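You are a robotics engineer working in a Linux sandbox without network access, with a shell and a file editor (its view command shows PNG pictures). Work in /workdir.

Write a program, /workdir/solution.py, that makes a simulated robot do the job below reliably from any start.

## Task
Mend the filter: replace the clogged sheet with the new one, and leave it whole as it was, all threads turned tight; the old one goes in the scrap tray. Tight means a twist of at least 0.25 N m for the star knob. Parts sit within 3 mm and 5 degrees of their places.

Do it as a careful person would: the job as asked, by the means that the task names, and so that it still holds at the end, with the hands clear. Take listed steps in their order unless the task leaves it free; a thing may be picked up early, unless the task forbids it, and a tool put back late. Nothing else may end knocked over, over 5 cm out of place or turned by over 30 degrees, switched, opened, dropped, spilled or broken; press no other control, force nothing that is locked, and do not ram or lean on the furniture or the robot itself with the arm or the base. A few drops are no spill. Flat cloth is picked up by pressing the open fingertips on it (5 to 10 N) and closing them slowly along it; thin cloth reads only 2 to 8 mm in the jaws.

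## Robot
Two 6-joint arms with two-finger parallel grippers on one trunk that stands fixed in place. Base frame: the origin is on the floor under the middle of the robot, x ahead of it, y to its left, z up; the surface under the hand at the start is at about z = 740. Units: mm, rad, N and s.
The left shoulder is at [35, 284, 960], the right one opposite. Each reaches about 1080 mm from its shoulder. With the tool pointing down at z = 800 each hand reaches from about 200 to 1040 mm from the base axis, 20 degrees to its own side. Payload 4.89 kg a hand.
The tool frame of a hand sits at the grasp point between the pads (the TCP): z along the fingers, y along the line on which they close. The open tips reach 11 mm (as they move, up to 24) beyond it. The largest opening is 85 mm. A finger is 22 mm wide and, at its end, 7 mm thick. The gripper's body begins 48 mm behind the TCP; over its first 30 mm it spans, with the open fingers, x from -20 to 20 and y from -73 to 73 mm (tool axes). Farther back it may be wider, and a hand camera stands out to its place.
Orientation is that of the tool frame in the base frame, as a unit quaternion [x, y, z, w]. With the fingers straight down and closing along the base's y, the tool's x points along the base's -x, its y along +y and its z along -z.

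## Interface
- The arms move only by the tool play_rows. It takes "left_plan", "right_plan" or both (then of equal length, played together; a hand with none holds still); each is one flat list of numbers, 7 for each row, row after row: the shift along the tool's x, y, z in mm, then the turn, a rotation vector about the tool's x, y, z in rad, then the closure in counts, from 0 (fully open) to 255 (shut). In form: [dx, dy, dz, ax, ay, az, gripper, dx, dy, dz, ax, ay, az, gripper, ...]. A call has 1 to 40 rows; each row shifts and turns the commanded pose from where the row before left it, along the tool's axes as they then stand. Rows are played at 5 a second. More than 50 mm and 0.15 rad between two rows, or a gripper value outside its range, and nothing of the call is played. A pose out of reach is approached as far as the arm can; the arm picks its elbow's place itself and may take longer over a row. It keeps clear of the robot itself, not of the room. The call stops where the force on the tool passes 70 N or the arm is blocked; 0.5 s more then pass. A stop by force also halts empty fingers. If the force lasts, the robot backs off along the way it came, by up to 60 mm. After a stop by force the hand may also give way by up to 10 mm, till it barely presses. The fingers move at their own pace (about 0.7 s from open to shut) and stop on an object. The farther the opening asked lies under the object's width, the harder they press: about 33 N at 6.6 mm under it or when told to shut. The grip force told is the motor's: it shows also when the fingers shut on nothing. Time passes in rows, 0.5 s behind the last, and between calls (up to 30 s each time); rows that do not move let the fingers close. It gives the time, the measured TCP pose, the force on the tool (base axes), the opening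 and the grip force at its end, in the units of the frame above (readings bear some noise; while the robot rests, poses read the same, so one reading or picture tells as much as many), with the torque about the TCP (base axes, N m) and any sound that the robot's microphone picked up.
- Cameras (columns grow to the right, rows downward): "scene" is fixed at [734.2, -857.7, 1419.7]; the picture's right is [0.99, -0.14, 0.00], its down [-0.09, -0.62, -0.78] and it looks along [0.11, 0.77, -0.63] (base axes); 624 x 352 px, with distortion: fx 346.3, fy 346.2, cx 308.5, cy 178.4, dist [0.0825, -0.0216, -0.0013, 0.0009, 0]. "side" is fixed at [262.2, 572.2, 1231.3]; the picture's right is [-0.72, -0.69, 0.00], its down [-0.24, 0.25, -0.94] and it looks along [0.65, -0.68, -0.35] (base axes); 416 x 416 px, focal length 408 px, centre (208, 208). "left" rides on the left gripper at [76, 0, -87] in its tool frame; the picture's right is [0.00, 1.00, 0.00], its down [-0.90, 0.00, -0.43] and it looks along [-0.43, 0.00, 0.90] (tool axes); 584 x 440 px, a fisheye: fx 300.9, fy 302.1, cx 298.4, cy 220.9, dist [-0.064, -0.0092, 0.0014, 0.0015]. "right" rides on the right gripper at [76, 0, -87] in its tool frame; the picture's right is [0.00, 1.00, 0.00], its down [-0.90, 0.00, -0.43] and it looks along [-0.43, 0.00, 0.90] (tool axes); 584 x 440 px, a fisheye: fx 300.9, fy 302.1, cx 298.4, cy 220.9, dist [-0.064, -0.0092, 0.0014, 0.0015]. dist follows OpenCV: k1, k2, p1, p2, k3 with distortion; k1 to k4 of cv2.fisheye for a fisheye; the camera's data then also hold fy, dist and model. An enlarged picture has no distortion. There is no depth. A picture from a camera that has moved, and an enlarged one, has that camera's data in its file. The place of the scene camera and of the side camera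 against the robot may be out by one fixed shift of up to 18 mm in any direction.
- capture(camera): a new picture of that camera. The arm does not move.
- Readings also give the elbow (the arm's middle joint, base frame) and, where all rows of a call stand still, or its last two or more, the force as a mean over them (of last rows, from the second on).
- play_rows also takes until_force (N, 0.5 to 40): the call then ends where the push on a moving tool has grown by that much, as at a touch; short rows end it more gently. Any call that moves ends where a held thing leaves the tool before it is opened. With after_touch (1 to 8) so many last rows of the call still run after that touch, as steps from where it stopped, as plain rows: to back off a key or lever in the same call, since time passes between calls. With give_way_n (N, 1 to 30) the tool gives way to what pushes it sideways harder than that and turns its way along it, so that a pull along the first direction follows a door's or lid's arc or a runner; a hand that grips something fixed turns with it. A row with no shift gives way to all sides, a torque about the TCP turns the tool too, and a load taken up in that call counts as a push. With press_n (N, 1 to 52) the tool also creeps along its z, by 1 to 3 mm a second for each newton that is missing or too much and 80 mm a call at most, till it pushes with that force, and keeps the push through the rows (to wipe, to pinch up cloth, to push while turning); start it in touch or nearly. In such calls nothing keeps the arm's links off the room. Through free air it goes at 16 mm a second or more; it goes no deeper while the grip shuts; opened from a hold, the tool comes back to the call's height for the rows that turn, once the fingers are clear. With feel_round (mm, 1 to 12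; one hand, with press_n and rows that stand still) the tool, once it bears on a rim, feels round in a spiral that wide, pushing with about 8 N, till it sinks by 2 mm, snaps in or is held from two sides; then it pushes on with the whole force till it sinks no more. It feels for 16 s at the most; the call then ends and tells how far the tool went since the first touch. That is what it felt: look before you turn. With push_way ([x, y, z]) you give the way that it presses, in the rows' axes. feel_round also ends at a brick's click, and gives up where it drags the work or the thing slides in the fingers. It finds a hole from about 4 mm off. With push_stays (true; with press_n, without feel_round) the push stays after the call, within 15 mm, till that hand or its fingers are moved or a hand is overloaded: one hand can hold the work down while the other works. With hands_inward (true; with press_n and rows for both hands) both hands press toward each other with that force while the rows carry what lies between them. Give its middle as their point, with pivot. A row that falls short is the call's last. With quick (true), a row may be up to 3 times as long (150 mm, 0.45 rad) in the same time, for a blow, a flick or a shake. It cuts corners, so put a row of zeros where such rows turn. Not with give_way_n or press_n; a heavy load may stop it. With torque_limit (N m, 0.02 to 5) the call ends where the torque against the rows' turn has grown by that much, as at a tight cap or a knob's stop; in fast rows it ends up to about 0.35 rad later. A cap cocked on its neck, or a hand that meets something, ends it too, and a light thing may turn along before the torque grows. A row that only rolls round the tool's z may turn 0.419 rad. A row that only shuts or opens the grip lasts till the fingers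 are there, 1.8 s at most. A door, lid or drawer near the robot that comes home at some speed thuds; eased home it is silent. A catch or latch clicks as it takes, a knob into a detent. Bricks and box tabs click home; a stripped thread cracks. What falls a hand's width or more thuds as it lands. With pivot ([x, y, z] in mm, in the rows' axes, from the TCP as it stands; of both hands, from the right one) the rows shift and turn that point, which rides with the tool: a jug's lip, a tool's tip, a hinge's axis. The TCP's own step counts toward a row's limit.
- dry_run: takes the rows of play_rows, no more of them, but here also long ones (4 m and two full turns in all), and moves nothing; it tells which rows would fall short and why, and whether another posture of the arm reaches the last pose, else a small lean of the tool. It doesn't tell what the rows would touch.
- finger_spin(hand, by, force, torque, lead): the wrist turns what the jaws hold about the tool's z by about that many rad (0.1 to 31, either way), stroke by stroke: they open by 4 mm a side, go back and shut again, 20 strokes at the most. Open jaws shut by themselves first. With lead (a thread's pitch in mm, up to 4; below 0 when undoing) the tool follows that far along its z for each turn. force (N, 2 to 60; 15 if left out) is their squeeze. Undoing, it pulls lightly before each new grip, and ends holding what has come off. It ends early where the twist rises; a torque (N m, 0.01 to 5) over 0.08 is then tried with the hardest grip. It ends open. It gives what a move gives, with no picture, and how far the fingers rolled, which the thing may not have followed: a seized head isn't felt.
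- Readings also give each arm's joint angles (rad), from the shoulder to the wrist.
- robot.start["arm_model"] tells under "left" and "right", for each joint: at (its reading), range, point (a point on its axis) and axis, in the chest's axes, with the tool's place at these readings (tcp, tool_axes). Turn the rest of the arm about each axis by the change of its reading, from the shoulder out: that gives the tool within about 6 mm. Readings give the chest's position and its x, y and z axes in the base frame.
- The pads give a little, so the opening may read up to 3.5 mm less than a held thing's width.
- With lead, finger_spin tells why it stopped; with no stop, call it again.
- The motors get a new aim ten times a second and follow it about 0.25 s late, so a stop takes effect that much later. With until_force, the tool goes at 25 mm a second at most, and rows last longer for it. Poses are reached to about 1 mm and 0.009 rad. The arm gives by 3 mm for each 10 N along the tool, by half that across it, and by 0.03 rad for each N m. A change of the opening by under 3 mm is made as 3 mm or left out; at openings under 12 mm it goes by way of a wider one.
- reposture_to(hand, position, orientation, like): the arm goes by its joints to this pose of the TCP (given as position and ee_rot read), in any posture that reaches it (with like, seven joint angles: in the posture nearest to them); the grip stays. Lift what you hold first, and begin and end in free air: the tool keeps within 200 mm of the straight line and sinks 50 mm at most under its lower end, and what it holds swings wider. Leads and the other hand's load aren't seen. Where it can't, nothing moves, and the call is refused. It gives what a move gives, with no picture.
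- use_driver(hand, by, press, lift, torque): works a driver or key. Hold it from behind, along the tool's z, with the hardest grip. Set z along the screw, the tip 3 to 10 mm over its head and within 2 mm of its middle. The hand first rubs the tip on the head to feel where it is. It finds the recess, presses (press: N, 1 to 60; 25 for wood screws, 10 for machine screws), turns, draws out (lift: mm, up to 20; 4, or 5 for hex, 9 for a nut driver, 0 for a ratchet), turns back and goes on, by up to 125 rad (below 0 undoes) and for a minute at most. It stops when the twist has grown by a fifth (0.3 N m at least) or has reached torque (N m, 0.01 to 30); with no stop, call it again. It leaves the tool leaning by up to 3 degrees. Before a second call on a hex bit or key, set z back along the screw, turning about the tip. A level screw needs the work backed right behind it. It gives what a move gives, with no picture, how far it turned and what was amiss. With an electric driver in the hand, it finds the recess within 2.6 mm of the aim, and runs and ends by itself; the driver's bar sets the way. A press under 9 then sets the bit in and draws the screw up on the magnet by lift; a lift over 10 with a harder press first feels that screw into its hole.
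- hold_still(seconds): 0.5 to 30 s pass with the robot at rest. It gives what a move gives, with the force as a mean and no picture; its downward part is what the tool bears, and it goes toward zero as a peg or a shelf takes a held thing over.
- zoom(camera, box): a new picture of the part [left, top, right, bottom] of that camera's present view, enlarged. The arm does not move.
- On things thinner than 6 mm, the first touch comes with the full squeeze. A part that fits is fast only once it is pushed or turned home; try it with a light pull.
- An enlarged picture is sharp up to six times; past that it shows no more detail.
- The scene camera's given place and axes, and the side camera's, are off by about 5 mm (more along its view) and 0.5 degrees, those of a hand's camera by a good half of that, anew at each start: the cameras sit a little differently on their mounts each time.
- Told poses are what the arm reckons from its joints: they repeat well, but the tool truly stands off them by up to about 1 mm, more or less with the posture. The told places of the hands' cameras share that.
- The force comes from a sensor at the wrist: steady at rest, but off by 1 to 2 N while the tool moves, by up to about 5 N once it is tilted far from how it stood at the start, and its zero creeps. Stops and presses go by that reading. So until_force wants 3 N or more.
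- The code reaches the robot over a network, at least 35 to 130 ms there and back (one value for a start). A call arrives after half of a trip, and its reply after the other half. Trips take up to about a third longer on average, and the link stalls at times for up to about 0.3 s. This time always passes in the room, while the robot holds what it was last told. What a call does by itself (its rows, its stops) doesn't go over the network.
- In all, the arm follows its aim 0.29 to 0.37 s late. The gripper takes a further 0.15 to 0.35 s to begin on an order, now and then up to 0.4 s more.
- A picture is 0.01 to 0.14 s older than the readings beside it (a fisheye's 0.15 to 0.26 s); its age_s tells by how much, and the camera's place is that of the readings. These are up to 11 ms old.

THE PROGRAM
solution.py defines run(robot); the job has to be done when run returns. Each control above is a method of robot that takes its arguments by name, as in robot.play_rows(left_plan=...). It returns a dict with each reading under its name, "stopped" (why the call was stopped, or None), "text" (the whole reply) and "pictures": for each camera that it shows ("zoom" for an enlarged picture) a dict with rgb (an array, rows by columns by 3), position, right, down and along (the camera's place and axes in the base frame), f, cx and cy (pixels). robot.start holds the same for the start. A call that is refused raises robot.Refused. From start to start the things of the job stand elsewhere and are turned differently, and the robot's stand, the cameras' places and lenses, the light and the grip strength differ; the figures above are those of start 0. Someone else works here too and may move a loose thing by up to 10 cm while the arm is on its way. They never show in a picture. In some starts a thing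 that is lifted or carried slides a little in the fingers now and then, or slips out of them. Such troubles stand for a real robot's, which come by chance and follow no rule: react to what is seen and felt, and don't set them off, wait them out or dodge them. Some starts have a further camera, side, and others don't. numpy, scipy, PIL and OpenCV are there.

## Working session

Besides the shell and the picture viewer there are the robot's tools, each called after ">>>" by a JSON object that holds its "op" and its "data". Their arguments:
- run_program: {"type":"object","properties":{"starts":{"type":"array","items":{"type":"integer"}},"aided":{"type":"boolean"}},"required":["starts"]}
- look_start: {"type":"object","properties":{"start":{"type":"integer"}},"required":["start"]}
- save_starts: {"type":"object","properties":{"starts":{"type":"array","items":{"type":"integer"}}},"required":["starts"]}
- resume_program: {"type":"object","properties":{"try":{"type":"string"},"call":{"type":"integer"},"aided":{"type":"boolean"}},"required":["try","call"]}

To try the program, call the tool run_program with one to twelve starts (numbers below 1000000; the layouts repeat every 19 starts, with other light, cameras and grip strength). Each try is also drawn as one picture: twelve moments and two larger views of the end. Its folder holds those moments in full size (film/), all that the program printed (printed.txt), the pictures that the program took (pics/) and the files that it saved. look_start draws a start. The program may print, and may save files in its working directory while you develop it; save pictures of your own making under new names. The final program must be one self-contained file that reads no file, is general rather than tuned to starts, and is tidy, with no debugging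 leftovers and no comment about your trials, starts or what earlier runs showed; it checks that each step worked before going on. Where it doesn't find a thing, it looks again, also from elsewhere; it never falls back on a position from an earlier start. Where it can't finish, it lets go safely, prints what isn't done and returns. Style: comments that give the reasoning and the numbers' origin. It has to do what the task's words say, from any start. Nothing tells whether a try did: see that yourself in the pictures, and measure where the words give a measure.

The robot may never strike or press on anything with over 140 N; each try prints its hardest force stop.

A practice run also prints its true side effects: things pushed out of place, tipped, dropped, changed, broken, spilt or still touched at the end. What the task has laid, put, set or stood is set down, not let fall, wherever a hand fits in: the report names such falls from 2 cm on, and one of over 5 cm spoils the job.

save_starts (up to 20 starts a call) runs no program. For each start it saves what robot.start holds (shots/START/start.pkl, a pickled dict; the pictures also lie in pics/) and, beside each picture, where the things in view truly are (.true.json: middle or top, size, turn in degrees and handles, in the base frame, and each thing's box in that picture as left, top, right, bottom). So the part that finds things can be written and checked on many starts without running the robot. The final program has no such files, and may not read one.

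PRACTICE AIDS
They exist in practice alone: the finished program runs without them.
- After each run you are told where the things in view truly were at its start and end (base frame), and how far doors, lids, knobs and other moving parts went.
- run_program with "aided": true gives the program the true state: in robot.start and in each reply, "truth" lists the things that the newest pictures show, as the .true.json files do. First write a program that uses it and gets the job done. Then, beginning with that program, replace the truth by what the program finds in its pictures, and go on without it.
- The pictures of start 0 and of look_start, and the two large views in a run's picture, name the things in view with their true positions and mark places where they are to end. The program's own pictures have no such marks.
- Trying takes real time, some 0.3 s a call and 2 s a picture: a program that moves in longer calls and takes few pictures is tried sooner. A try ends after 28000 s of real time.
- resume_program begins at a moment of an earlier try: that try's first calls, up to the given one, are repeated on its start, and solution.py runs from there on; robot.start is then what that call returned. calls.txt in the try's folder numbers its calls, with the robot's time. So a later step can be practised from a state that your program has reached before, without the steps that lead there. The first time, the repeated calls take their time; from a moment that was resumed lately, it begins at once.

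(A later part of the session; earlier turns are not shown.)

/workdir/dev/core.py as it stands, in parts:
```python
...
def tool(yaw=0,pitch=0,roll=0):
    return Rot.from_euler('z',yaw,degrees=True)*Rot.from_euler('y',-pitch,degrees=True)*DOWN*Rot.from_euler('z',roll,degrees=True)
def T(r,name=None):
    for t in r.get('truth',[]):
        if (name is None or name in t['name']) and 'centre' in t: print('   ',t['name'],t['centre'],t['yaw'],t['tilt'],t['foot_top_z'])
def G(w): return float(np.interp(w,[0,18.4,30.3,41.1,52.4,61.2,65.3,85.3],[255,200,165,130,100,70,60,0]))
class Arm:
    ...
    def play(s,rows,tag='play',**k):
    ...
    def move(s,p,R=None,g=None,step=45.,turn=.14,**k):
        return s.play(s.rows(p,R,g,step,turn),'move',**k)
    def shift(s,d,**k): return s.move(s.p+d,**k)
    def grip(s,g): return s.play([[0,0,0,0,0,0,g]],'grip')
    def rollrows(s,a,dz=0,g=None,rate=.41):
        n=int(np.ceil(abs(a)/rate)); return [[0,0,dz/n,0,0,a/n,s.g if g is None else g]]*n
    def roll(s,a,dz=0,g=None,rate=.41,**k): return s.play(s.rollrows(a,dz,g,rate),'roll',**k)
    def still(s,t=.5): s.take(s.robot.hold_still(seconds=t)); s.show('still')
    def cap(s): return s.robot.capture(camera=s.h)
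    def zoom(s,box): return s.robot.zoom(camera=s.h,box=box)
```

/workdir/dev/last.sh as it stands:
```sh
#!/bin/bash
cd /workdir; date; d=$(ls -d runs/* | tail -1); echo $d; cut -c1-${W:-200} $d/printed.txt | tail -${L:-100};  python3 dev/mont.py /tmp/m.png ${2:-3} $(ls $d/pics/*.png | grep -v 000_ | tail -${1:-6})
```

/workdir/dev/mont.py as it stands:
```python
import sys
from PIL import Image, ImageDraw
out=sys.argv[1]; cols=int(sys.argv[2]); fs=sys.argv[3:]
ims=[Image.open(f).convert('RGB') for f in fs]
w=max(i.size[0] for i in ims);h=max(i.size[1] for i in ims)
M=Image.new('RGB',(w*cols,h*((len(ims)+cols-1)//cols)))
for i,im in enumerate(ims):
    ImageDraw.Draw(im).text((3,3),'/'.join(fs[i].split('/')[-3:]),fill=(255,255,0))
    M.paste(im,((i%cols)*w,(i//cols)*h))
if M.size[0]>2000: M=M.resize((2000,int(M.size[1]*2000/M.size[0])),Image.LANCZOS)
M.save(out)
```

```bash
W=330 /workdir/dev/last.sh 3 | grep -v '18.0, 833'
```

```text
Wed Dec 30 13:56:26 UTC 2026
runs/006_start0
move r t 2.4 pos [ 859.1 -118.5  929.9] err [-0.9 -0.5 -0.1] [-0.002  0.004  0.   ] F [-0.3 -0.2 -0.6] M [ 0.02 -0.05  0.03] w 85.3 0.0 j7 0.204  
    new sheet [886.0, 199.0, 758.0] -106.0 0 [756.0, 760.0]
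    hop screen [860.0, -50.0, 806.0] -90.0 0 [804.0, 808.0]
    filter frame [860.0, -50.0, 797.0] -90.0 0 [790.0, 804.0]
    pressure plate [860.0, -50.0, 840.0] -90.0 0 [808.0, 873.0]
    clogged sheet [860.0, -50.0, 788.0] -90.0 0 [786.0, 790.0]
    scrap tray [880.0, -370.0, 755.0] -90.0 0 [740.0, 770.0]
    leaflet [1172.0, 16.0, 873.0] -80.0 0 [740.0, 1005.0]
    sheet rest [789.0, 227.0, 748.0] -106.0 0 [740.0, 756.0]
move r t 4.1 pos [ 859.6 -118.1  905.5] err [-0.4 -0.1  0.5] [0.    0.002 0.   ] F [-0.2 -0.1 -0.1] M [ 0.01 -0.04  0.03] w 56.4 0.1 j7 0.204  
roll r t 6.0 pos [ 859.5 -118.   905.5] err [-0.5  0.   0.5] [ 0.004  0.001 -0.   ] F [-0.3  0.   0.2] M [-0.01 -0.05  0.01] w 56.4 0.1 j7 2.599  
move r t 7.6 pos [ 859.5 -118.4  853.1] err [-0.5 -0.4  0.1] [0.003 0.003 0.002] F [ 0.2 -0.3 -0.1] M [0.03 0.02 0.01] w 56.4 0.0 j7 2.599  
grip r t 9.6 pos [ 859.8 -118.6  853.2] err [-0.2 -0.6  0.2] [0.    0.    0.002] F [ 0.24 -0.27  0.32] M [-0.12 -0.34 -0.1 ] w 40.1 32.9 j7 2.597  
roll r t 13.0 pos [ 859.7 -117.9  854.4] err [-0.3  0.1  0.2] [-0.    -0.     0.001] F [ 0.2 -1.6  0. ] M [-0.03  0.04 -0.04] w 40.1 32.7 j7 -2.635  
move r t 13.9 pos [ 859.7 -118.   854.4] err [-0.3  0.  -1.8] [ 0.002 -0.     0.001] F [ 0.5  0.9 -4.7] M [0.06 0.02 0.02] w 40.1 32.5 j7 -2.637  
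    star knob [860.0, -118.0, 835.0] -150.0 0 [818.0, 851.0]
back r t 18.1 pos [ 859.8 -118.   854.4] err [-0.2  0.   0.2] [ 0.     0.    -0.003] F [ 0.1  0.2 -0.1] M [-0.05  0.01  0.  ] w 55.8 0.1 j7 2.601  
grip r t 20.1 pos [ 859.9 -118.2  854.4] err [-0.1 -0.2  0.2] [-0.001  0.002 -0.005] F [ 0.03  0.15 -0.12] M [ 0.06 -0.03  0.03] w 40.1 32.7 j7 2.602  
roll r t 23.5 pos [ 859.9 -118.1  855.7] err [-0.1 -0.1  0.2] [-0.002  0.002  0.001] F [-0.3  0.7 -0.2] M [ 0.3   0.01 -0.05] w 40.1 32.4 j7 -2.637  
move r t 24.4 pos [ 859.9 -118.1  855.7] err [-0.1 -0.1 -1.8] [-0.002  0.002  0.003] F [ 0.3  0.7 -5.3] M [ 0.26  0.04 -0.01] w 40.1 32.3 j7 -2.639  
    star knob [860.0, -118.0, 836.0] 150.0 0 [819.0, 852.0]
back r t 28.7 pos [ 860.4 -118.1  856.1] err [ 0.4 -0.1  0.6] [ 0.     0.004 -0.   ] F [-0.1  0.  -0.3] M [-0.02 -0.02  0.  ] w 55.8 0.0 j7 2.601  
grip r t 30.9 pos [ 860.  -118.1  856.4] err [ 0.  -0.1  0.9] [-0.001  0.002 -0.   ] F [-0.25 -0.02  1.17] M [-0.05 -0.05  0.02] w 40.1 32.7 j7 2.601  
roll r t 34.3 pos [ 860.3 -118.2  857.7] err [ 0.3 -0.2  1. ] [0.002 0.002 0.001] F [0.  0.2 0.1] M [-0.01 -0.04 -0.04] w 40.1 32.4 j7 -2.637  
move r t 35.2 pos [ 860.3 -118.2  857.7] err [ 0.3 -0.2 -1. ] [-0.    -0.     0.001] F [-0.3  0.  -2.5] M [ 0.   -0.08 -0.01] w 40.1 32.7 j7 -2.639  
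    star knob [860.0, -118.0, 837.0] 90.0 0 [821.0, 854.0]
move r t 36.4 pos [ 860.3 -118.2  857.7] err [  0.3  -0.2 -13. ] [ 0.002 -0.     0.001] F [-1.6 -0.4 -2.1] M [ 0.01 -0.02  0.01] w 40.1 32.8 j7 -2.639 stopped in row 3 (right hand): the force on the tool changed by as much as was asked; the commanded pose now lies on the row's line, as far along as the tool got 
still r t 37.5 pos [ 860.3 -118.2  857.7] err [0. 0. 0.] [-0.002  0.     0.   ] F [-1.01 -0.18 -0.99] M [ 0.   -0.06  0.04] w 40.1 32.7 j7 -2.639  
move r t 38.4 pos [ 860.3 -118.3  857.8] err [  0.   -0.1 -19.9] [-0.002  0.002  0.   ] F [ 10.3   2.5 -35.8] M [ 0.08 -0.45  0.05] w 40.1 32.3 j7 -2.639  
    star knob [860.0, -118.0, 837.0] 90.0 0 [821.0, 854.0]
move r t 39.5 pos [ 840.3 -123.8  877.1] err [140.3  76.2 -27.9] [ 0.014 -0.016  0.01 ] F [2.5 2.4 2.7] M [-0.21  0.21  0.  ] w 18.7 3.2 j7 -2.653 stopped in row 3 (right hand): the force on the tool passed its limit at 132 N (the readings are from after the stop); the commanded pose is now the measured one ['stops so far: 1, th
move r t 41.0 pos [ 709.8 -193.3  781.7] err [  9.8   6.7 -13.3] [ 0.002 -0.002 -0.002] F [-0.2  0.  -0.2] M [-0.01 -0.01  0.01] w 0.0 20.2 j7 -2.712  ['stops so far: 1, the hardest at 132 N']
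move r t 43.2 pos [ 710.5 -192.9  764.2] err [10.5  7.1  4.2] [ 0.002 -0.    -0.002] F [ 0.1 -0.2  1.1] M [0.03 0.01 0.01] w 0.0 20.5 j7 -2.712 stopped in row 8 (right hand): the force on the tool changed by as much as was asked; the commanded pose now lies on the row's line, as far along as the tool got ['stops so far: 1, the h
still r t 44.3 pos [ 710.5 -192.9  764.2] err [0. 0. 0.] [0. 0. 0.] F [ 0.06 -0.21  0.39] M [ 0.02 -0.01  0.01] w 0.0 20.8 j7 -2.712  ['stops so far: 1, the hardest at 132 N']
    star knob [860.0, -118.0, 838.0] -162.0 0 [821.0, 854.0]
grip r t 46.1 pos [ 710.3 -193.5  764.1] err [-0.2 -0.6 -0.1] [-0.002  0.    -0.   ] F [ 0.04 -0.17  0.26] M [0.02 0.03 0.01] w 55.8 0.1 j7 -2.714  ['stops so far: 1, the hardest at 132 N']
move r t 47.7 pos [ 699.8 -200.5  905. ] err [-0.2 -0.5 -0. ] [-0.    -0.002 -0.   ] F [-0.1  0.3 -0.3] M [-0.07 -0.02 -0.02] w 56.1 0.0 j7 -2.723  ['stops so far: 1, the hardest at 132 N']
    star knob [860.0, -118.0, 838.0] -162.0 0 [821.0, 854.0]
real 53.87777280807495
```

```bash
cd /workdir; cat > dev/e4.py <<'E'
def unscrew(a,robot,x,y):
    a.move([x,y,905],tool(),g=G(56))
    a.roll(2.6-a.j[6])
    a.move([x,y,853],step=15)
    for i in range(10):
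        a.play([[0,0,0,0,0,0,255]]+a.rollrows(-5.236,dz=-1.25,g=255),'turn')
        z=a.pos[2]; p=a.p.copy()
        if i>=5:
            a.shift([0,0,15],step=3,until_force=6); T(a.r,'knob')
            if not a.r['stopped']: break
        a.play([[0,0,0,0,0,0,G(56)]]+a.rollrows(5.236,g=G(56)),'back')
    else: raise Exception('stuck')
    a.shift([0,0,25])
def put(a,x,y,z):
    a.move([x,y,a.p[2]])
    a.move([x,y,z+12])
    a.move([x,y,z-10],step=3,until_force=4); a.still()
def run(robot):
    a=Arm(robot,'right'); t0=time.time()
    a.move([860,-118,930],tool()); a.cap()
    for y,px in ((-118,[620,-300]),(18,[700,-300])):
        unscrew(a,robot,860,y)
        a.roll(2.6)
        T(a.cap(),'knob')
        put(a,*px,776)
        a.grip(G(56))
        a.move([*px,905]);T(a.cap(),'knob')
    a.move([860,-50,930],tool()); a.zoom([150,80,450,300]); a.cap()
    a.move([860,-50,845],step=15,g=G(50))
    a.grip(255)
    a.shift([0,0,30],step=3,until_force=25); a.still()
    T(a.cap())
    print('real',time.time()-t0)
E
cat dev/core.py dev/e4.py > solution.py
```

```text
(no output)
```

>>> {"op": "run_program", "data": {"starts": [0], "aided": true}}

```text
start 0: the program ran to its end; ended at 185 s after 72 calls; force stops 0; side effects: filter lid is still touched; picture: runs/007_start0/film.png
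truly, at the start (base frame, mm): new sheet middle [886.0, 199.0, 758.0], turned -106.0 degrees; hop screen middle [860.0, -50.0, 806.0], turned -90.0 degrees; filter frame middle [860.0, -50.0, 797.0], turned -90.0 degrees; pressure plate middle [860.0, -50.0, 840.0], turned -90.0 degrees; star knob middle [860.0, 18.0, 833.0], turned -90.0 degrees; star knob middle [860.0, -118.0, 833.0], turned -90.0 degrees; clogged sheet middle [860.0, -50.0, 788.0], turned -90.0 degrees; scrap tray top [880.0, -370.0, 744.0], turned -90.0 degrees; scrap tray middle [880.0, -370.0, 755.0], turned -90.0 degrees
truly, at the end (base frame, mm): new sheet middle [886.0, 199.0, 758.0], turned -106.0 degrees; hop screen middle [860.0, -50.0, 806.0], turned -90.0 degrees; filter frame middle [860.0, -50.0, 797.0], turned -90.0 degrees; pressure plate middle [860.0, -50.0, 871.0], turned -90.0 degrees; star knob middle [698.0, -301.0, 756.0], turned 7.0 degrees; star knob middle [621.0, -300.0, 756.0], turned 1.0 degrees; clogged sheet middle [860.0, -50.0, 788.0], turned -90.0 degrees; scrap tray top [880.0, -370.0, 744.0], turned -90.0 degrees; sheet rest middle [789.0, 227.0, 748.0], turned -106.0 degrees; leaflet middle [1172.0, 16.0, 873.0], turned -80.0 degrees; scrap tray middle [880.0, -370.0, 755.0], turned -90.0 degrees
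 t 167.5 pos [ 700.6 -300.7  904.4] err [ 0.6 -0.7  0.3] [0.004 0.004 0.009] F [-0.2 -0.4 -0.7] M [ 0.05 -0.03 -0.02] w 39.4 32.8 j7 -0.422  
move r t 168.9 pos [ 700.4 -300.4  788.7] err [ 0.4 -0.4  0.7] [0.002 0.001 0.009] F [-0.6 -0.3 -0.8] M [ 0.02 -0.1   0.  ] w 39.4 32.5 j7 -0.422  
move r t 170.7 pos [ 700.3 -300.3  778.8] err [ 0.3 -0.3 12.8] [0.002 0.001 0.009] F [-0.1  0.3  1.1] M [-0.05 -0.06  0.02] w 39.4 32.9 j7 -0.422 stopped in row 6 (right hand): the force on the tool changed by as much as was asked; the commanded pose now lies on the row's line, as far along as the tool got 
still r t 171.7 pos [ 700.3 -300.3  778.8] err [0. 0. 0.] [0. 0. 0.] F [-0.21  0.1   0.69] M [-0.02 -0.05  0.02] w 39.4 32.3 j7 -0.422  
grip r t 173.1 pos [ 700.3 -300.3  778.8] err [0. 0. 0.] [-0.  0. -0.] F [-0.28  0.08  0.52] M [-0.02 -0.03  0.01] w 55.8 0.0 j7 -0.422  
move r t 174.4 pos [ 700.3 -300.2  905.1] err [ 0.3 -0.2  0.1] [-0.  0. -0.] F [-0.3 -0.2 -0.5] M [ 0.01 -0.05 -0.02] w 55.8 0.1 j7 -0.421  
    star knob [698.0, -301.0, 756.0] 7.0 0 [740.0, 773.0]
    star knob [621.0, -300.0, 756.0] 1.0 0 [740.0, 773.0]
move r t 176.9 pos [860.3 -49.9 929.2] err [ 0.3  0.1 -0.8] [-0.     0.004 -0.   ] F [-0.5 -0.1 -0.2] M [-0.02 -0.09  0.  ] w 55.8 0.0 j7 0.281  
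move r t 179.0 pos [860.5 -50.  844. ] err [ 0.5  0.  -1. ] [-0.     0.004 -0.   ] F [-0.4 -0.4 -0.1] M [ 0.04 -0.06  0.01] w 49.6 0.1 j7 0.281  
grip r t 181.3 pos [860.5 -50.1 844.1] err [ 0.5 -0.1 -0.9] [-0.     0.004 -0.   ] F [-0.45 -0.4   0.21] M [ 0.23  0.   -0.01] w 31.6 33.1 j7 0.281  
move r t 184.0 pos [860.7 -50.1 874.5] err [ 0.7 -0.1 -0.5] [-0.     0.004 -0.   ] F [-0.1  0.1 -5.7] M [-0.04 -0.01 -0.02] w 31.6 33.1 j7 0.281  
still r t 185.2 pos [860.8 -50.1 874.5] err [ 0.8 -0.1 -0.5] [-0.     0.004 -0.   ] F [ 0.03  0.11 -5.8 ] M [-0.02  0.   -0.02] w 31.6 32.5 j7 0.281  
    new sheet [886.0, 199.0, 758.0] -106.0 0 [756.0, 760.0]
    hop screen [860.0, -50.0, 806.0] -90.0 0 [804.0, 808.0]
    filter frame [860.0, -50.0, 797.0] -90.0 0 [790.0, 804.0]
    pressure plate [860.0, -50.0, 871.0] -90.0 0 [838.0, 903.0]
    star knob [698.0, -301.0, 756.0] 7.0 0 [740.0, 773.0]
    star knob [621.0, -300.0, 756.0] 1.0 0 [740.0, 773.0]
    clogged sheet [860.0, -50.0, 788.0] -90.0 0 [786.0, 790.0]
    sheet rest [789.0, 227.0, 748.0] -106.0 0 [740.0, 756.0]
    leaflet [1172.0, 16.0, 873.0] -80.0 0 [740.0, 1005.0]
    scrap tray [880.0, -370.0, 755.0] -90.0 0 [740.0, 770.0]
real 193.03481936454773
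```

```bash
W=210 /workdir/dev/last.sh 6 | grep -v '18.0, 833' | head -60
```

```text
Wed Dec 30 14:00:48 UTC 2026
runs/007_start0
move r t 2.6 pos [ 859.6 -117.8  929.9] err [-0.4  0.2 -0.1] [0.    0.002 0.   ] F [ 0.  -0.1 -0.2] M [0.01 0.   0.01] w 85.3 0.1 j7 0.204  
move r t 4.3 pos [ 859.9 -118.1  905.5] err [-0.1 -0.1  0.5] [0. 0. 0.] F [-0.1 -0.1 -0.5] M [ 0.01 -0.02  0.02] w 56.4 0.1 j7 0.204  
roll r t 6.3 pos [ 860.  -118.2  905. ] err [ 0.  -0.2  0. ] [ 0.002  0.001 -0.003] F [ 0.2 -0.4  0.1] M [0.05 0.01 0.01] w 56.4 0.0 j7 2.602  
move r t 7.8 pos [ 859.8 -118.2  853. ] err [-0.2 -0.2  0. ] [ 0.002  0.001 -0.003] F [0.  0.9 0.2] M [-0.13  0.    0.02] w 56.4 0.0 j7 2.602  
turn r t 11.8 pos [ 859.7 -118.3  854.4] err [-0.3 -0.3  0.2] [ 0.     0.002 -0.004] F [-0.6  0.5  0.2] M [ 0.08  0.   -0.04] w 40.1 32.1 j7 -2.634  
back r t 15.7 pos [ 859.7 -118.4  854.7] err [-0.3 -0.4  0.5] [-0.002 -0.001 -0.003] F [ 0.2  0.2 -0.5] M [-0.02  0.03  0.  ] w 55.8 0.0 j7 2.601  
turn r t 19.7 pos [ 859.9 -118.1  856. ] err [-0.1 -0.1  0.5] [ 0.     0.002 -0.002] F [-0.6 -0.4  0.3] M [ 0.01  0.06 -0.05] w 40.1 32.6 j7 -2.635  
back r t 23.9 pos [ 860.1 -118.1  856.3] err [ 0.1 -0.1  0.8] [-0.001  0.004 -0.003] F [-0.1 -0.1 -0.5] M [ 0.   -0.01  0.  ] w 55.8 0.1 j7 2.602  
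turn r t 28.0 pos [ 860.1 -118.   857.7] err [0.1 0.  1. ] [ 0.001  0.004 -0.006] F [-0.7 -0.3  2. ] M [ 0.    0.   -0.04] w 40.1 32.8 j7 -2.632  
back r t 32.0 pos [ 859.6 -118.4  857. ] err [-0.4 -0.4  0.3] [ 0.     0.    -0.003] F [-0.3  0.1  0.1] M [-0.03 -0.04  0.  ] w 55.8 0.0 j7 2.602  
turn r t 36.1 pos [ 859.8 -118.2  858.6] err [-0.2 -0.2  0.6] [-0.    -0.     0.001] F [-0.4  0.3  0.1] M [-0.07 -0.05 -0.04] w 40.1 33.3 j7 -2.637  
back r t 40.2 pos [ 860.1 -118.2  858.1] err [ 0.1 -0.2  0.1] [-0.001  0.002 -0.   ] F [-0.1  0.3 -0.4] M [-0.04 -0.01  0.  ] w 55.8 0.0 j7 2.601  
turn r t 44.1 pos [ 860.  -118.1  859.6] err [ 0.  -0.1  0.4] [ 0.002  0.002 -0.004] F [-0.3 -0.1 -0.5] M [-0.01 -0.01 -0.05] w 40.1 32.3 j7 -2.634  
back r t 48.2 pos [ 860.1 -118.2  860. ] err [ 0.1 -0.2  0.8] [ 0.     0.    -0.003] F [0.3 0.1 0. ] M [-0.03  0.04  0.  ] w 55.8 0.1 j7 2.601  
turn r t 52.3 pos [ 860.2 -118.2  861.1] err [ 0.2 -0.2  0.6] [ 0.002 -0.     0.001] F [-0.2  0.2 -0.3] M [-0.04 -0.05 -0.04] w 40.1 32.7 j7 -2.639  
move r t 53.5 pos [ 860.2 -118.2  861.1] err [  0.2  -0.2 -14.4] [ 0.002 -0.     0.003] F [-1.2  0.  -2.8] M [-0.04  0.    0.04] w 40.1 32.9 j7 -2.639 stopped in row 3 (right hand): the force on the tool change
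    star knob [860.0, -118.0, 841.0] -90.0 0 [824.0, 857.0]
back r t 57.9 pos [ 860.1 -118.4  861.1] err [-0.1 -0.2  0. ] [-0.003  0.002 -0.001] F [-0.3  0.2 -0.5] M [-0.05 -0.06  0.  ] w 55.8 0.0 j7 2.599  
turn r t 62.0 pos [ 859.7 -118.2  862.8] err [-0.5  0.   0.5] [-0.002  0.002 -0.006] F [-0.4 -0.4  0.1] M [ 0.01  0.02 -0.05] w 40.1 33.0 j7 -2.632  
move r t 63.2 pos [ 859.7 -118.2  862.8] err [ -0.5   0.  -14.5] [-0.002  0.002 -0.004] F [-0.9 -0.7 -2.5] M [ 0.05  0.04 -0.01] w 40.1 32.7 j7 -2.634 stopped in row 3 (right hand): the force on the tool change
    star knob [860.0, -118.0, 842.0] -150.0 0 [826.0, 859.0]
back r t 67.4 pos [ 859.8 -118.3  863.2] err [ 0.1 -0.1  0.4] [-0.002  0.002  0.003] F [ 0.2  0.1 -0.3] M [-0.03  0.02  0.  ] w 55.8 0.0 j7 2.599  
turn r t 71.3 pos [ 860.1 -118.2  864.3] err [0.4 0.  0.3] [ 0.     0.002 -0.002] F [-0.2  0.  -0.4] M [-0.02 -0.03 -0.01] w 40.1 33.0 j7 -2.634  
move r t 73.1 pos [ 859.9 -118.3  879.5] err [ 0.2 -0.1  0.5] [ 0.     0.002 -0.002] F [-0.1  0.  -1.2] M [-0.02 -0.02 -0.01] w 40.1 32.8 j7 -2.634  
    star knob [860.0, -118.0, 858.0] 150.0 0 [842.0, 875.0]
move r t 74.0 pos [ 859.8 -118.2  904.3] err [0.1 0.  0.3] [ 0.     0.002 -0.002] F [-0.3  0.  -1.1] M [-0.02 -0.05 -0.01] w 40.1 32.5 j7 -2.634  
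roll r t 76.2 pos [ 860.  -118.3  904.4] err [ 0.3 -0.1  0.4] [-0.002 -0.002  0.006] F [ 0.  -0.3 -0.9] M [ 0.02 -0.01 -0.01] w 40.1 31.9 j7 -0.04  
    star knob [860.0, -118.0, 883.0] 1.0 0 [867.0, 900.0]
move r t 78.4 pos [ 619.8 -300.6  903.2] err [-0.2 -0.6 -0.8] [-0.003 -0.     0.006] F [ 0.1  0.3 -1. ] M [-0.05  0.02  0.01] w 40.1 32.7 j7 -0.271  
move r t 79.8 pos [ 621.  -300.4  787.6] err [ 1.  -0.4 -0.4] [-0.002 -0.002  0.006] F [-0.1  0.2 -0.5] M [-0.05 -0.01  0.02] w 40.1 32.3 j7 -0.271  
move r t 81.6 pos [ 621.6 -300.5  777.6] err [ 1.6 -0.5 11.6] [-0.002 -0.002  0.006] F [ 0.2 -0.2  1. ] M [ 0.   -0.01  0.02] w 40.1 33.0 j7 -0.271 stopped in row 6 (right hand): the force on the tool changed b
still r t 82.7 pos [ 621.6 -300.5  777.6] err [0. 0. 0.] [0. 0. 0.] F [ 0.35 -0.19  0.29] M [-0.02  0.02  0.02] w 40.1 32.5 j7 -0.271  
grip r t 84.0 pos [ 621.6 -300.5  777.6] err [0. 0. 0.] [0. 0. 0.] F [ 0.21 -0.11  0.09] M [-0.01  0.06  0.02] w 55.8 0.0 j7 -0.271  
move r t 85.4 pos [ 619.1 -300.1  905.4] err [-0.9 -0.1  0.4] [0. 0. 0.] F [-0.1 -0.3 -0.3] M [ 0.03  0.   -0.02] w 55.8 0.0 j7 -0.269  
    star knob [621.0, -300.0, 756.0] 1.0 0 [740.0, 773.0]
move r t 88.1 pos [855.9  12.  905.2] err [-4.1 -6.   0.2] [ 0.006  0.002 -0.002] F [ 0.3 -0.4 -0.2] M [0.04 0.04 0.  ] w 55.8 0.0 j7 0.349  
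roll r t 90.0 pos [855.8  11.6 905.7] err [-4.2 -6.4  0.7] [-0.    -0.004 -0.004] F [-0.1  0.  -0.3] M [-0.01 -0.03  0.  ] w 55.8 0.0 j7 2.604  
move r t 91.6 pos [856.3  12.2 853.8] err [-3.7 -5.8  0.8] [-0.003 -0.004 -0.004] F [-0.1  0.   0.3] M [-0.02 -0.02  0.01] w 55.8 0.1 j7 2.604  
turn r t 96.1 pos [856.2  18.1 854.4] err [-3.8  0.1  0.2] [0.018 0.003 0.   ] F [ 6.6 18.5 -0.3] M [0.26 0.26 0.04] w 39.4 32.6 j7 -2.634  
back r t 100.9 pos [856.3  11.9 854.5] err [-3.7 -6.1  0.3] [ 0.    -0.    -0.004] F [ 0.3 -0.3  0. ] M [0.03 0.04 0.  ] w 55.8 0.0 j7 2.602  
turn r t 104.9 pos [854.9  18.2 855.4] err [-5.1  0.2 -0.1] [0.014 0.005 0.   ] F [ 1.3 16.4  0. ] M [0.35 0.07 0.05] w 39.4 31.8 j7 -2.632  
back r t 109.7 pos [856.   11.5 855.6] err [-4.  -6.5  0.1] [ 0.003 -0.005  0.001] F [-0.1  0.2 -0.3] M [-0.04 -0.01  0.  ] w 56.4 0.0 j7 2.597  
turn r t 113.8 pos [855.2  18.2 857.1] err [-4.8  0.2  0.4] [0.018 0.005 0.   ] F [ 1.2 15.8 -0.1] M [0.32 0.18 0.03] w 39.4 33.0 j7 -2.637  
back r t 119.1 pos [856.5  12.  857.2] err [-3.5 -6.   0.5] [ 0.    -0.    -0.004] F [ 0.3  0.3 -0.2] M [-0.05  0.03 -0.01] w 55.8 0.1 j7 2.602  
turn r t 123.4 pos [854.7  18.2 858.2] err [-5.3  0.2  0.2] [0.021 0.006 0.   ] F [-1.  16.5 -0.3] M [0.42 0.18 0.05] w 39.4 32.4 j7 -2.637  
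back r t 128.3 pos [856.5  11.7 858.9] err [-3.5 -6.3  0.9] [ 0.001 -0.002 -0.004] F [-0.3 -0.3 -0.3] M [ 0.02 -0.06  0.  ] w 55.8 0.0 j7 2.602  
turn r t 132.3 pos [855.3  18.2 860.1] err [-4.7  0.2  0.9] [0.016 0.005 0.006] F [ 2.6 16.8 -0.2] M [0.38 0.21 0.05] w 39.4 33.0 j7 -2.641  
back r t 137.1 pos [856.6  11.6 859.8] err [-3.4 -6.4  0.6] [ 0.    -0.    -0.002] F [0.2 0.1 0.1] M [-0.02  0.02  0.01] w 55.8 0.2 j7 2.599  
turn r t 141.1 pos [855.2  18.2 860.8] err [-4.8  0.2  0.3] [0.02  0.002 0.002] F [ 2.5 17.  -0.4] M [0.37 0.23 0.04] w 39.4 33.1 j7 -2.637  
move r t 142.4 pos [855.2  18.3 860.8] err [ -4.8   0.3 -14.7] [0.02  0.002 0.006] F [ 0.6  1.5 -0.3] M [ 0.    0.02 -0.01] w 39.4 33.1 j7 -2.641 stopped in row 4 (right hand): the force on the tool changed by 
    star knob [860.0, 18.0, 841.0] -85.0 0 [824.0, 857.0]
    star knob [621.0, -300.0, 756.0] 1.0 0 [740.0, 773.0]
back r t 146.3 pos [854.9  17.7 861.3] err [-0.3 -0.6  0.5] [ 0.001  0.004 -0.005] F [ 0.1 -0.1 -0.1] M [ 0.    0.01 -0.02] w 55.8 0.1 j7 2.601  
turn r t 150.5 pos [857.4  17.8 862.9] err [ 2.2 -0.5  0.9] [-0.    -0.004 -0.012] F [13.5  3.9 -0.3] M [-0.12  0.03 -0.03] w 39.4 32.8 j7 -2.63  
move r t 151.8 pos [857.4  17.9 862.9] err [  2.2  -0.4 -14.1] [-0.002 -0.004 -0.01 ] F [ 2.6  0.5 -0.4] M [-0.09 -0.1  -0.04] w 39.4 32.5 j7 -2.632 stopped in row 3 (right hand): the force on the tool changed 
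    star knob [860.0, 18.0, 842.0] -145.0 0 [826.0, 859.0]
    star knob [621.0, -300.0, 756.0] 1.0 0 [740.0, 773.0]
back r t 155.9 pos [855.   18.1 863.4] err [-2.4  0.2  0.5] [0.002 0.006 0.006] F [-0.5 -0.4  0. ] M [ 0.02 -0.09 -0.01] w 55.8 0.1 j7 2.599  
```

View /tmp/m.png

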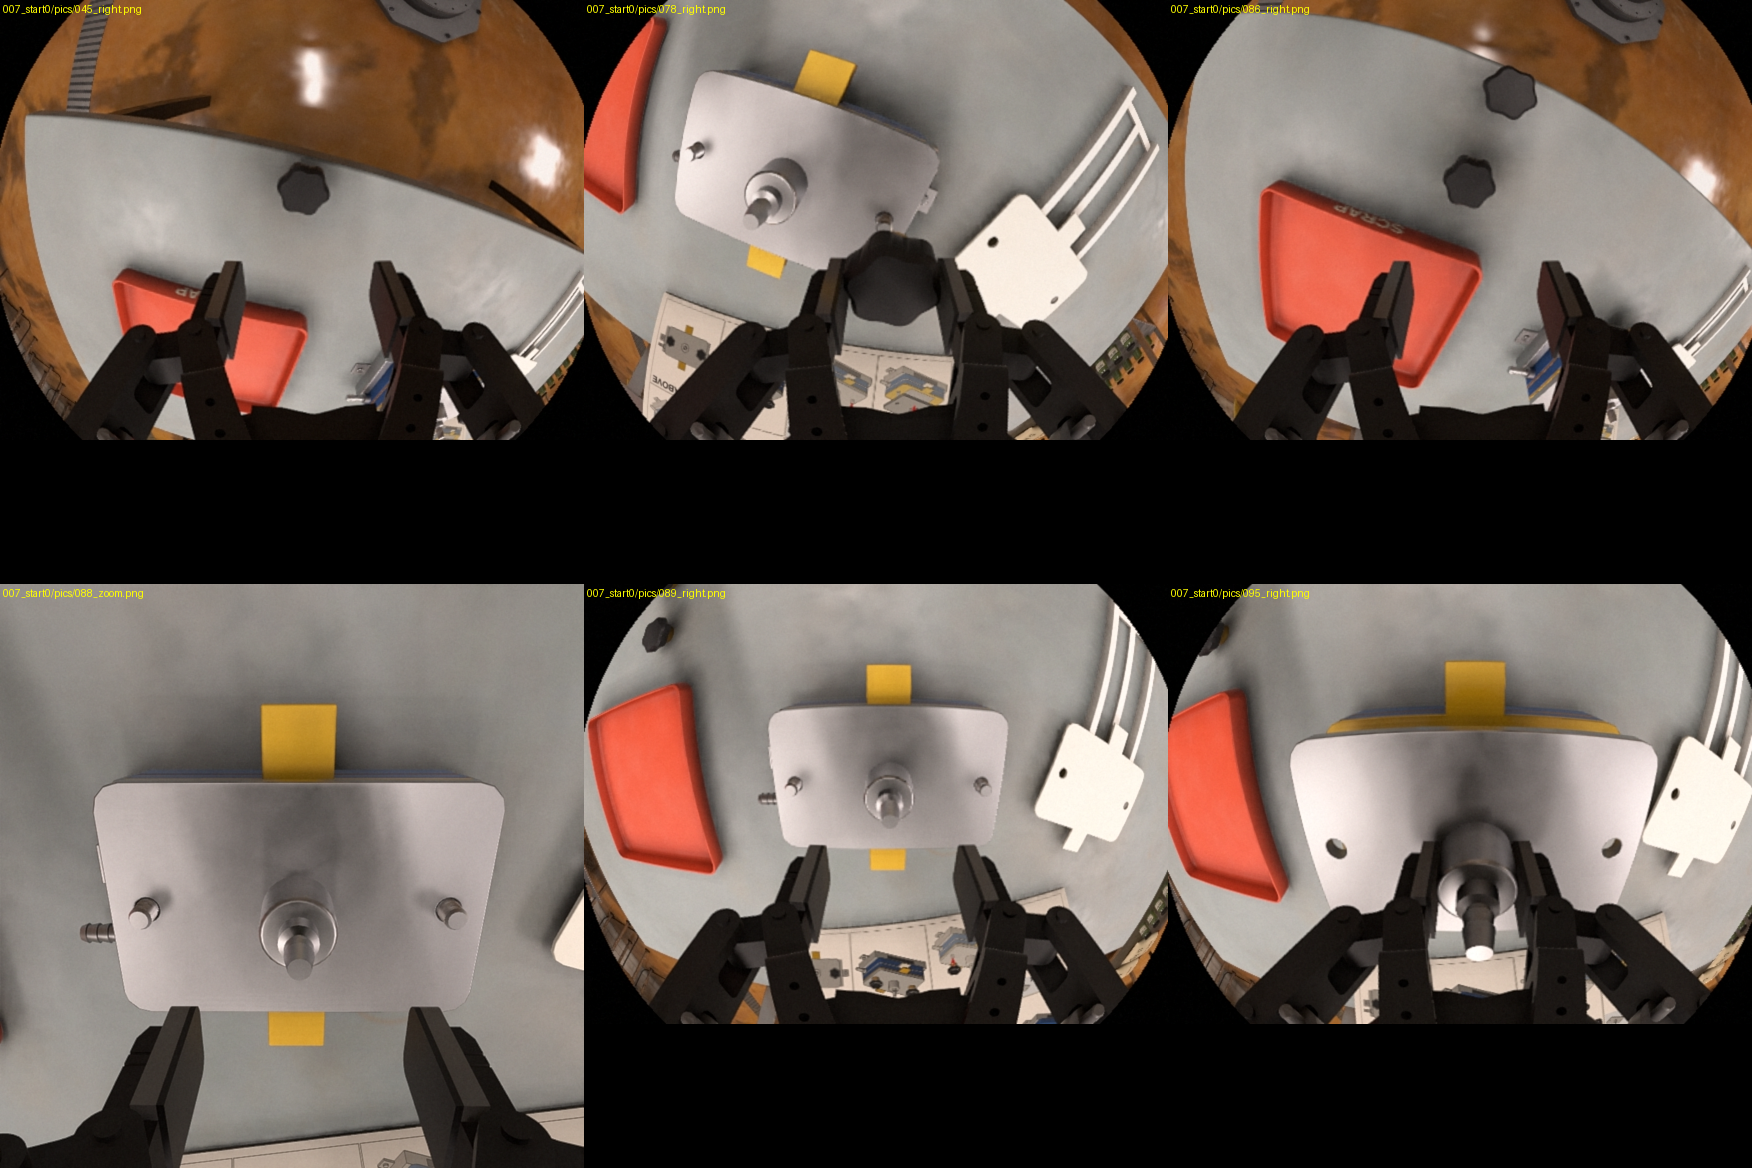

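```bash
cd /workdir; cat > dev/e5.py <<'E'
def put(a,x,y,z):
    a.move([x,y,a.p[2]])
    a.move([x,y,z+12])
    a.move([x,y,z-10],step=3,until_force=4); a.still()
def run(robot):
    a=Arm(robot,'right',255); t0=time.time()
    a.zoom([60,60,540,330])
    a.move([680,-50,875])
    put(a,680,-480,777)
    a.grip(G(50)); a.shift([0,0,140])
    a.move([860,-50,910],tool()); a.zoom([150,60,450,290]); T(a.cap(),'e')
    a.move([790,-50,900],tool())
    a.roll(-3.1416)
    a.move([790,-50,860],g=G(45)); a.cap()
    a.move([790,-50,821],step=10,until_force=6)
    a.grip(G(27)); T(a.cap(),'hop')
    a.shift([0,0,40],step=4,until_force=15); a.still(); T(a.cap(),'hop'); a.zoom([30,0,560,330])
    robot.zoom(camera='scene',box=[270,130,370,210])
    a.move([620,-50,861],step=30)
    put(a,620,-50,757); T(a.cap(),'hop')
    a.grip(G(45)); a.shift([0,0,60]); T(a.cap(),'hop')
    a.shift([0,0,-80],step=4,until_force=4); a.shift([0,0,1])
    a.grip(G(27));T(a.cap(),'hop')
    a.shift([0,0,40],step=4,until_force=15); a.still(); T(a.cap(),'hop')
    a.shift([0,0,-60],step=4,until_force=4); a.grip(G(45));a.shift([0,0,140])
    a.roll(3.1416)
    a.move([860,-50,900],tool()); a.zoom([150,60,450,290]); T(a.cap(),'e')
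    print('real',time.time()-t0)
E
cat dev/core.py dev/e5.py > solution.py; tail -2 runs/007_start0/calls.txt
```

```text
71 185.2 s hold_still
72 185.3 s capture
```

>>> {"op": "resume_program", "data": {"try": "007_start0", "call": 71, "aided": true}}

```text
start 0: the program ran to its end; ended at 244 s after 46 calls; force stops 0; side effects: none; picture: runs/008_start0/film.png
truly, at the start (base frame, mm): new sheet middle [886.0, 199.0, 758.0], turned -106.0 degrees; hop screen middle [860.0, -50.0, 806.0], turned -90.0 degrees; filter frame middle [860.0, -50.0, 797.0], turned -90.0 degrees; pressure plate middle [860.0, -50.0, 840.0], turned -90.0 degrees; star knob middle [860.0, 18.0, 833.0], turned -90.0 degrees; star knob middle [860.0, -118.0, 833.0], turned -90.0 degrees; clogged sheet middle [860.0, -50.0, 788.0], turned -90.0 degrees; scrap tray top [880.0, -370.0, 744.0], turned -90.0 degrees; scrap tray middle [880.0, -370.0, 755.0], turned -90.0 degrees
truly, at the end (base frame, mm): new sheet middle [886.0, 199.0, 758.0], turned -106.0 degrees; hop screen middle [690.0, -50.0, 742.0], turned -90.0 degrees; filter frame middle [860.0, -50.0, 797.0], turned -90.0 degrees; pressure plate middle [679.0, -480.0, 772.0], turned -90.0 degrees; star knob middle [698.0, -301.0, 756.0], turned 7.0 degrees; star knob middle [621.0, -300.0, 756.0], turned 1.0 degrees; clogged sheet middle [860.0, -50.0, 788.0], turned -90.0 degrees; scrap tray top [880.0, -370.0, 744.0], turned -90.0 degrees; leaflet middle [1172.0, 16.0, 873.0], turned -80.0 degrees; sheet rest middle [789.0, 227.0, 748.0], turned -106.0 degrees; scrap tray middle [880.0, -370.0, 755.0], turned -90.0 degrees
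 0.1 j7 -2.756  
move r t 223.2 pos [620.3 -49.9 823.2] err [-0.2 -0.1 -0.4] [0. 0. 0.] F [ 0.   0.1 -0.6] M [-0.04  0.   -0.01] w 45.2 0.0 j7 -2.756  
    hop screen [690.0, -50.0, 742.0] -90.0 0 [740.0, 744.0]
move r t 227.4 pos [620.3 -49.4 761.7] err [-0.2  0.4 18.1] [0. 0. 0.] F [ 0.3 -0.5  1.3] M [0.05 0.03 0.02] w 45.2 0.0 j7 -2.756 stopped in row 18 (right hand): the force on the tool changed by as much as was asked; the commanded pose now lies on the row's line, as far along as the tool got 
move r t 228.4 pos [620.1 -49.5 762.7] err [-0.2 -0.1  0. ] [0. 0. 0.] F [-0.2 -0.3 -0.3] M [ 0.02 -0.02  0.01] w 45.2 0.1 j7 -2.756  
grip r t 229.9 pos [620.4 -49.5 763.6] err [ 0.1 -0.1  0.9] [0. 0. 0.] F [-0.39 -0.22  1.23] M [-0.01 -0.01  0.  ] w 29.9 19.4 j7 -2.756  
    hop screen [690.0, -50.0, 742.0] -90.0 0 [740.0, 744.0]
move r t 232.8 pos [620.2 -49.8 802.4] err [-0.1 -0.4 -0.3] [0. 0. 0.] F [-0.1 -0.1 -1. ] M [ 0.    0.03 -0.02] w 29.9 19.1 j7 -2.756  
still r t 233.8 pos [620.2 -49.8 802.3] err [-0.1 -0.4 -0.4] [0. 0. 0.] F [-0.19  0.08 -1.04] M [ 0.    0.03 -0.02] w 29.9 18.6 j7 -2.756  
    hop screen [690.0, -50.0, 781.0] -90.0 0 [779.0, 783.0]
move r t 236.9 pos [620.5 -49.6 763.7] err [ 0.2 -0.2 21. ] [0. 0. 0.] F [ 0.3 -0.3  0.9] M [0.02 0.03 0.01] w 29.9 18.7 j7 -2.756 stopped in row 12 (right hand): the force on the tool changed by as much as was asked; the commanded pose now lies on the row's line, as far along as the tool got 
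grip r t 238.3 pos [620.5 -49.6 763.6] err [ 0.   0.  -0.1] [0. 0. 0.] F [-0.05 -0.1  -0.04] M [ 0.   -0.02  0.01] w 45.2 0.1 j7 -2.756  
move r t 239.8 pos [620.3 -49.5 903.9] err [-0.2  0.1  0.2] [-0.    -0.002  0.   ] F [-0.5 -0.3 -0.6] M [ 0.03 -0.06 -0.02] w 45.2 0.1 j7 -2.756  
roll r t 242.2 pos [620.3 -49.4 903.9] err [-0.2  0.2  0.2] [-0.004 -0.002  0.002] F [ 0.   0.1 -0.6] M [-0.03  0.   -0.03] w 45.2 0.1 j7 0.386  
move r t 244.1 pos [859.4 -49.3 899.8] err [-0.6  0.7 -0.2] [-0.004  0.002  0.   ] F [ 0.1 -0.3 -0.6] M [ 0.02  0.   -0.02] w 45.2 0.0 j7 0.283  
    new sheet [886.0, 199.0, 758.0] -106.0 0 [756.0, 760.0]
    hop screen [690.0, -50.0, 742.0] -90.0 0 [740.0, 744.0]
    filter frame [860.0, -50.0, 797.0] -90.0 0 [790.0, 804.0]
    pressure plate [679.0, -480.0, 772.0] -90.0 0 [740.0, 805.0]
    clogged sheet [860.0, -50.0, 788.0] -90.0 0 [786.0, 790.0]
    leaflet [1172.0, 16.0, 873.0] -80.0 0 [740.0, 1005.0]
    sheet rest [789.0, 227.0, 748.0] -106.0 0 [740.0, 756.0]
real 71.01869654655457
```

```bash
W=200 /workdir/dev/last.sh 14 4 | grep -v 'new sheet\|leaflet\|rest\|clogged' | head -70
```

```text
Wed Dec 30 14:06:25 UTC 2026
runs/008_start0
move r t 187.1 pos [679.4 -49.7 875. ] err [-0.6  0.3 -0. ] [-0.     0.    -0.002] F [ 0.1  0.1 -5.3] M [-0.04  0.04 -0.01] w 31.6 33.4 j7 0.353  
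move r t 189.8 pos [ 678.6 -480.   874.3] err [-1.4  0.  -0.7] [ 0. -0.  0.] F [-0.2  0.5 -5.7] M [-0.09 -0.02  0.  ] w 31.6 32.6 j7 -0.312  
move r t 191.0 pos [ 679.2 -480.2  788.7] err [-0.8 -0.2 -0.3] [ 0. -0.  0.] F [ 0.2  0.2 -5.2] M [-0.05  0.03  0.01] w 31.6 32.7 j7 -0.312  
move r t 193.1 pos [ 679.6 -480.1  776. ] err [-0.4 -0.1  9. ] [ 0. -0.  0.] F [-0.2  0.3 -2.9] M [-0.17 -0.01 -0.01] w 31.6 32.6 j7 -0.312 stopped in row 8 (right hand): the force on the tool changed
still r t 194.1 pos [ 679.5 -480.1  776. ] err [-0.1  0.   0. ] [0. 0. 0.] F [-0.36 -0.29 -2.96] M [-0.12 -0.04 -0.03] w 31.6 33.5 j7 -0.312  
grip r t 195.5 pos [ 679.5 -480.1  776. ] err [-0.1  0.   0. ] [-0.     0.    -0.002] F [-0.1  -0.2  -0.52] M [-0.01 -0.01  0.02] w 49.3 0.2 j7 -0.312  
move r t 197.0 pos [ 678.9 -479.9  916.2] err [-0.7  0.2  0.2] [-0.     0.    -0.002] F [ 0.   0.1 -0.1] M [-0.04  0.    0.  ] w 49.3 0.1 j7 -0.312  
move r t 200.4 pos [860.1 -49.7 910.4] err [0.1 0.3 0.4] [ 0.002 -0.004 -0.002] F [-0.1 -0.3 -0.1] M [ 0.02 -0.02  0.  ] w 49.3 0.0 j7 0.283  
    hop screen [860.0, -50.0, 806.0] -90.0 0 [804.0, 808.0]
    filter frame [860.0, -50.0, 797.0] -90.0 0 [790.0, 804.0]
    pressure plate [679.0, -480.0, 772.0] -90.0 0 [740.0, 805.0]
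move r t 201.7 pos [789.8 -50.3 900.5] err [-0.2 -0.3  0.5] [ 0.002 -0.006 -0.002] F [-0.4  0.  -0.2] M [ 0.   -0.04  0.  ] w 49.3 0.0 j7 0.305  
roll r t 204.0 pos [789.8 -50.  900.3] err [-0.2  0.   0.3] [-0.002  0.002 -0.004] F [-0.1  0.   0.1] M [-0.01 -0.01  0.  ] w 49.3 0.0 j7 -2.833  
move r t 205.7 pos [789.9 -50.1 860.6] err [-0.1 -0.1  0.6] [-0.002  0.002 -0.004] F [-0.2  0.3  0. ] M [-0.05 -0.04  0.02] w 45.2 0.1 j7 -2.834  
move r t 208.1 pos [790.1 -50.  821.4] err [0.1 0.  0.4] [-0.002  0.002 -0.004] F [ 0.  -0.3 -0.1] M [ 0.02 -0.01  0.01] w 45.2 0.1 j7 -2.834  
grip r t 209.8 pos [790.  -50.1 821.4] err [ 0.  -0.1  0.4] [-0.002  0.002 -0.004] F [ 0.03 -0.4   0.04] M [ 0.06 -0.01  0.01] w 29.9 18.2 j7 -2.834  
    hop screen [860.0, -50.0, 806.0] -90.0 0 [804.0, 808.0]
move r t 212.6 pos [789.8 -49.7 861.1] err [-0.2  0.3  0.1] [-0.002  0.002 -0.004] F [ 0.1  0.3 -0.8] M [-0.06  0.05 -0.01] w 29.9 18.6 j7 -2.833  
still r t 213.7 pos [789.8 -49.7 861. ] err [-0.2  0.3  0. ] [-0.002  0.004 -0.004] F [ 0.06  0.38 -0.94] M [-0.08  0.   -0.01] w 29.9 18.2 j7 -2.833  
    hop screen [860.0, -50.0, 845.0] -90.0 0 [843.0, 848.0]
move r t 215.9 pos [620.4 -49.8 860.8] err [ 0.4  0.2 -0.2] [ 0.    -0.002 -0.004] F [ 0.2 -0.2 -0.8] M [0.03 0.08 0.  ] w 29.9 18.0 j7 -2.756  
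move r t 216.8 pos [620.5 -49.9 860.8] err [ 0.5  0.1 -0.2] [-0.    -0.    -0.004] F [ 0.01 -0.25 -0.96] M [0.02 0.04 0.  ] w 29.9 18.5 j7 -2.756  
move r t 218.2 pos [620.8 -49.7 768.9] err [ 0.8  0.3 -0.1] [ 0.    -0.002 -0.004] F [ 0.1  0.1 -0.9] M [-0.02  0.06  0.01] w 29.9 18.6 j7 -2.756  
move r t 219.6 pos [620.5 -49.8 763.6] err [ 0.5  0.2 16.6] [-0.    -0.    -0.004] F [0.5 0.1 1.2] M [-0.02  0.09  0.01] w 29.9 18.3 j7 -2.756 stopped in row 4 (right hand): the force on the tool chan
still r t 220.7 pos [620.5 -49.8 763.6] err [0. 0. 0.] [0. 0. 0.] F [0.46 0.16 0.59] M [-0.03  0.07  0.  ] w 29.9 18.2 j7 -2.756  
    hop screen [690.0, -50.0, 748.0] -90.0 0 [746.0, 751.0]
grip r t 222.1 pos [620.5 -49.8 763.6] err [0. 0. 0.] [0. 0. 0.] F [0.23 0.15 0.38] M [-0.06  0.03  0.01] w 45.2 0.1 j7 -2.756  
move r t 223.2 pos [620.3 -49.9 823.2] err [-0.2 -0.1 -0.4] [0. 0. 0.] F [ 0.   0.1 -0.6] M [-0.04  0.   -0.01] w 45.2 0.0 j7 -2.756  
    hop screen [690.0, -50.0, 742.0] -90.0 0 [740.0, 744.0]
move r t 227.4 pos [620.3 -49.4 761.7] err [-0.2  0.4 18.1] [0. 0. 0.] F [ 0.3 -0.5  1.3] M [0.05 0.03 0.02] w 45.2 0.0 j7 -2.756 stopped in row 18 (right hand): the force on the tool changed by as mu
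move r t 228.4 pos [620.1 -49.5 762.7] err [-0.2 -0.1  0. ] [0. 0. 0.] F [-0.2 -0.3 -0.3] M [ 0.02 -0.02  0.01] w 45.2 0.1 j7 -2.756  
grip r t 229.9 pos [620.4 -49.5 763.6] err [ 0.1 -0.1  0.9] [0. 0. 0.] F [-0.39 -0.22  1.23] M [-0.01 -0.01  0.  ] w 29.9 19.4 j7 -2.756  
    hop screen [690.0, -50.0, 742.0] -90.0 0 [740.0, 744.0]
move r t 232.8 pos [620.2 -49.8 802.4] err [-0.1 -0.4 -0.3] [0. 0. 0.] F [-0.1 -0.1 -1. ] M [ 0.    0.03 -0.02] w 29.9 19.1 j7 -2.756  
still r t 233.8 pos [620.2 -49.8 802.3] err [-0.1 -0.4 -0.4] [0. 0. 0.] F [-0.19  0.08 -1.04] M [ 0.    0.03 -0.02] w 29.9 18.6 j7 -2.756  
    hop screen [690.0, -50.0, 781.0] -90.0 0 [779.0, 783.0]
move r t 236.9 pos [620.5 -49.6 763.7] err [ 0.2 -0.2 21. ] [0. 0. 0.] F [ 0.3 -0.3  0.9] M [0.02 0.03 0.01] w 29.9 18.7 j7 -2.756 stopped in row 12 (right hand): the force on the tool changed by as m
grip r t 238.3 pos [620.5 -49.6 763.6] err [ 0.   0.  -0.1] [0. 0. 0.] F [-0.05 -0.1  -0.04] M [ 0.   -0.02  0.01] w 45.2 0.1 j7 -2.756  
move r t 239.8 pos [620.3 -49.5 903.9] err [-0.2  0.1  0.2] [-0.    -0.002  0.   ] F [-0.5 -0.3 -0.6] M [ 0.03 -0.06 -0.02] w 45.2 0.1 j7 -2.756  
roll r t 242.2 pos [620.3 -49.4 903.9] err [-0.2  0.2  0.2] [-0.004 -0.002  0.002] F [ 0.   0.1 -0.6] M [-0.03  0.   -0.03] w 45.2 0.1 j7 0.386  
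move r t 244.1 pos [859.4 -49.3 899.8] err [-0.6  0.7 -0.2] [-0.004  0.002  0.   ] F [ 0.1 -0.3 -0.6] M [ 0.02  0.   -0.02] w 45.2 0.0 j7 0.283  
    hop screen [690.0, -50.0, 742.0] -90.0 0 [740.0, 744.0]
    filter frame [860.0, -50.0, 797.0] -90.0 0 [790.0, 804.0]
    pressure plate [679.0, -480.0, 772.0] -90.0 0 [740.0, 805.0]
real 71.01869654655457
```

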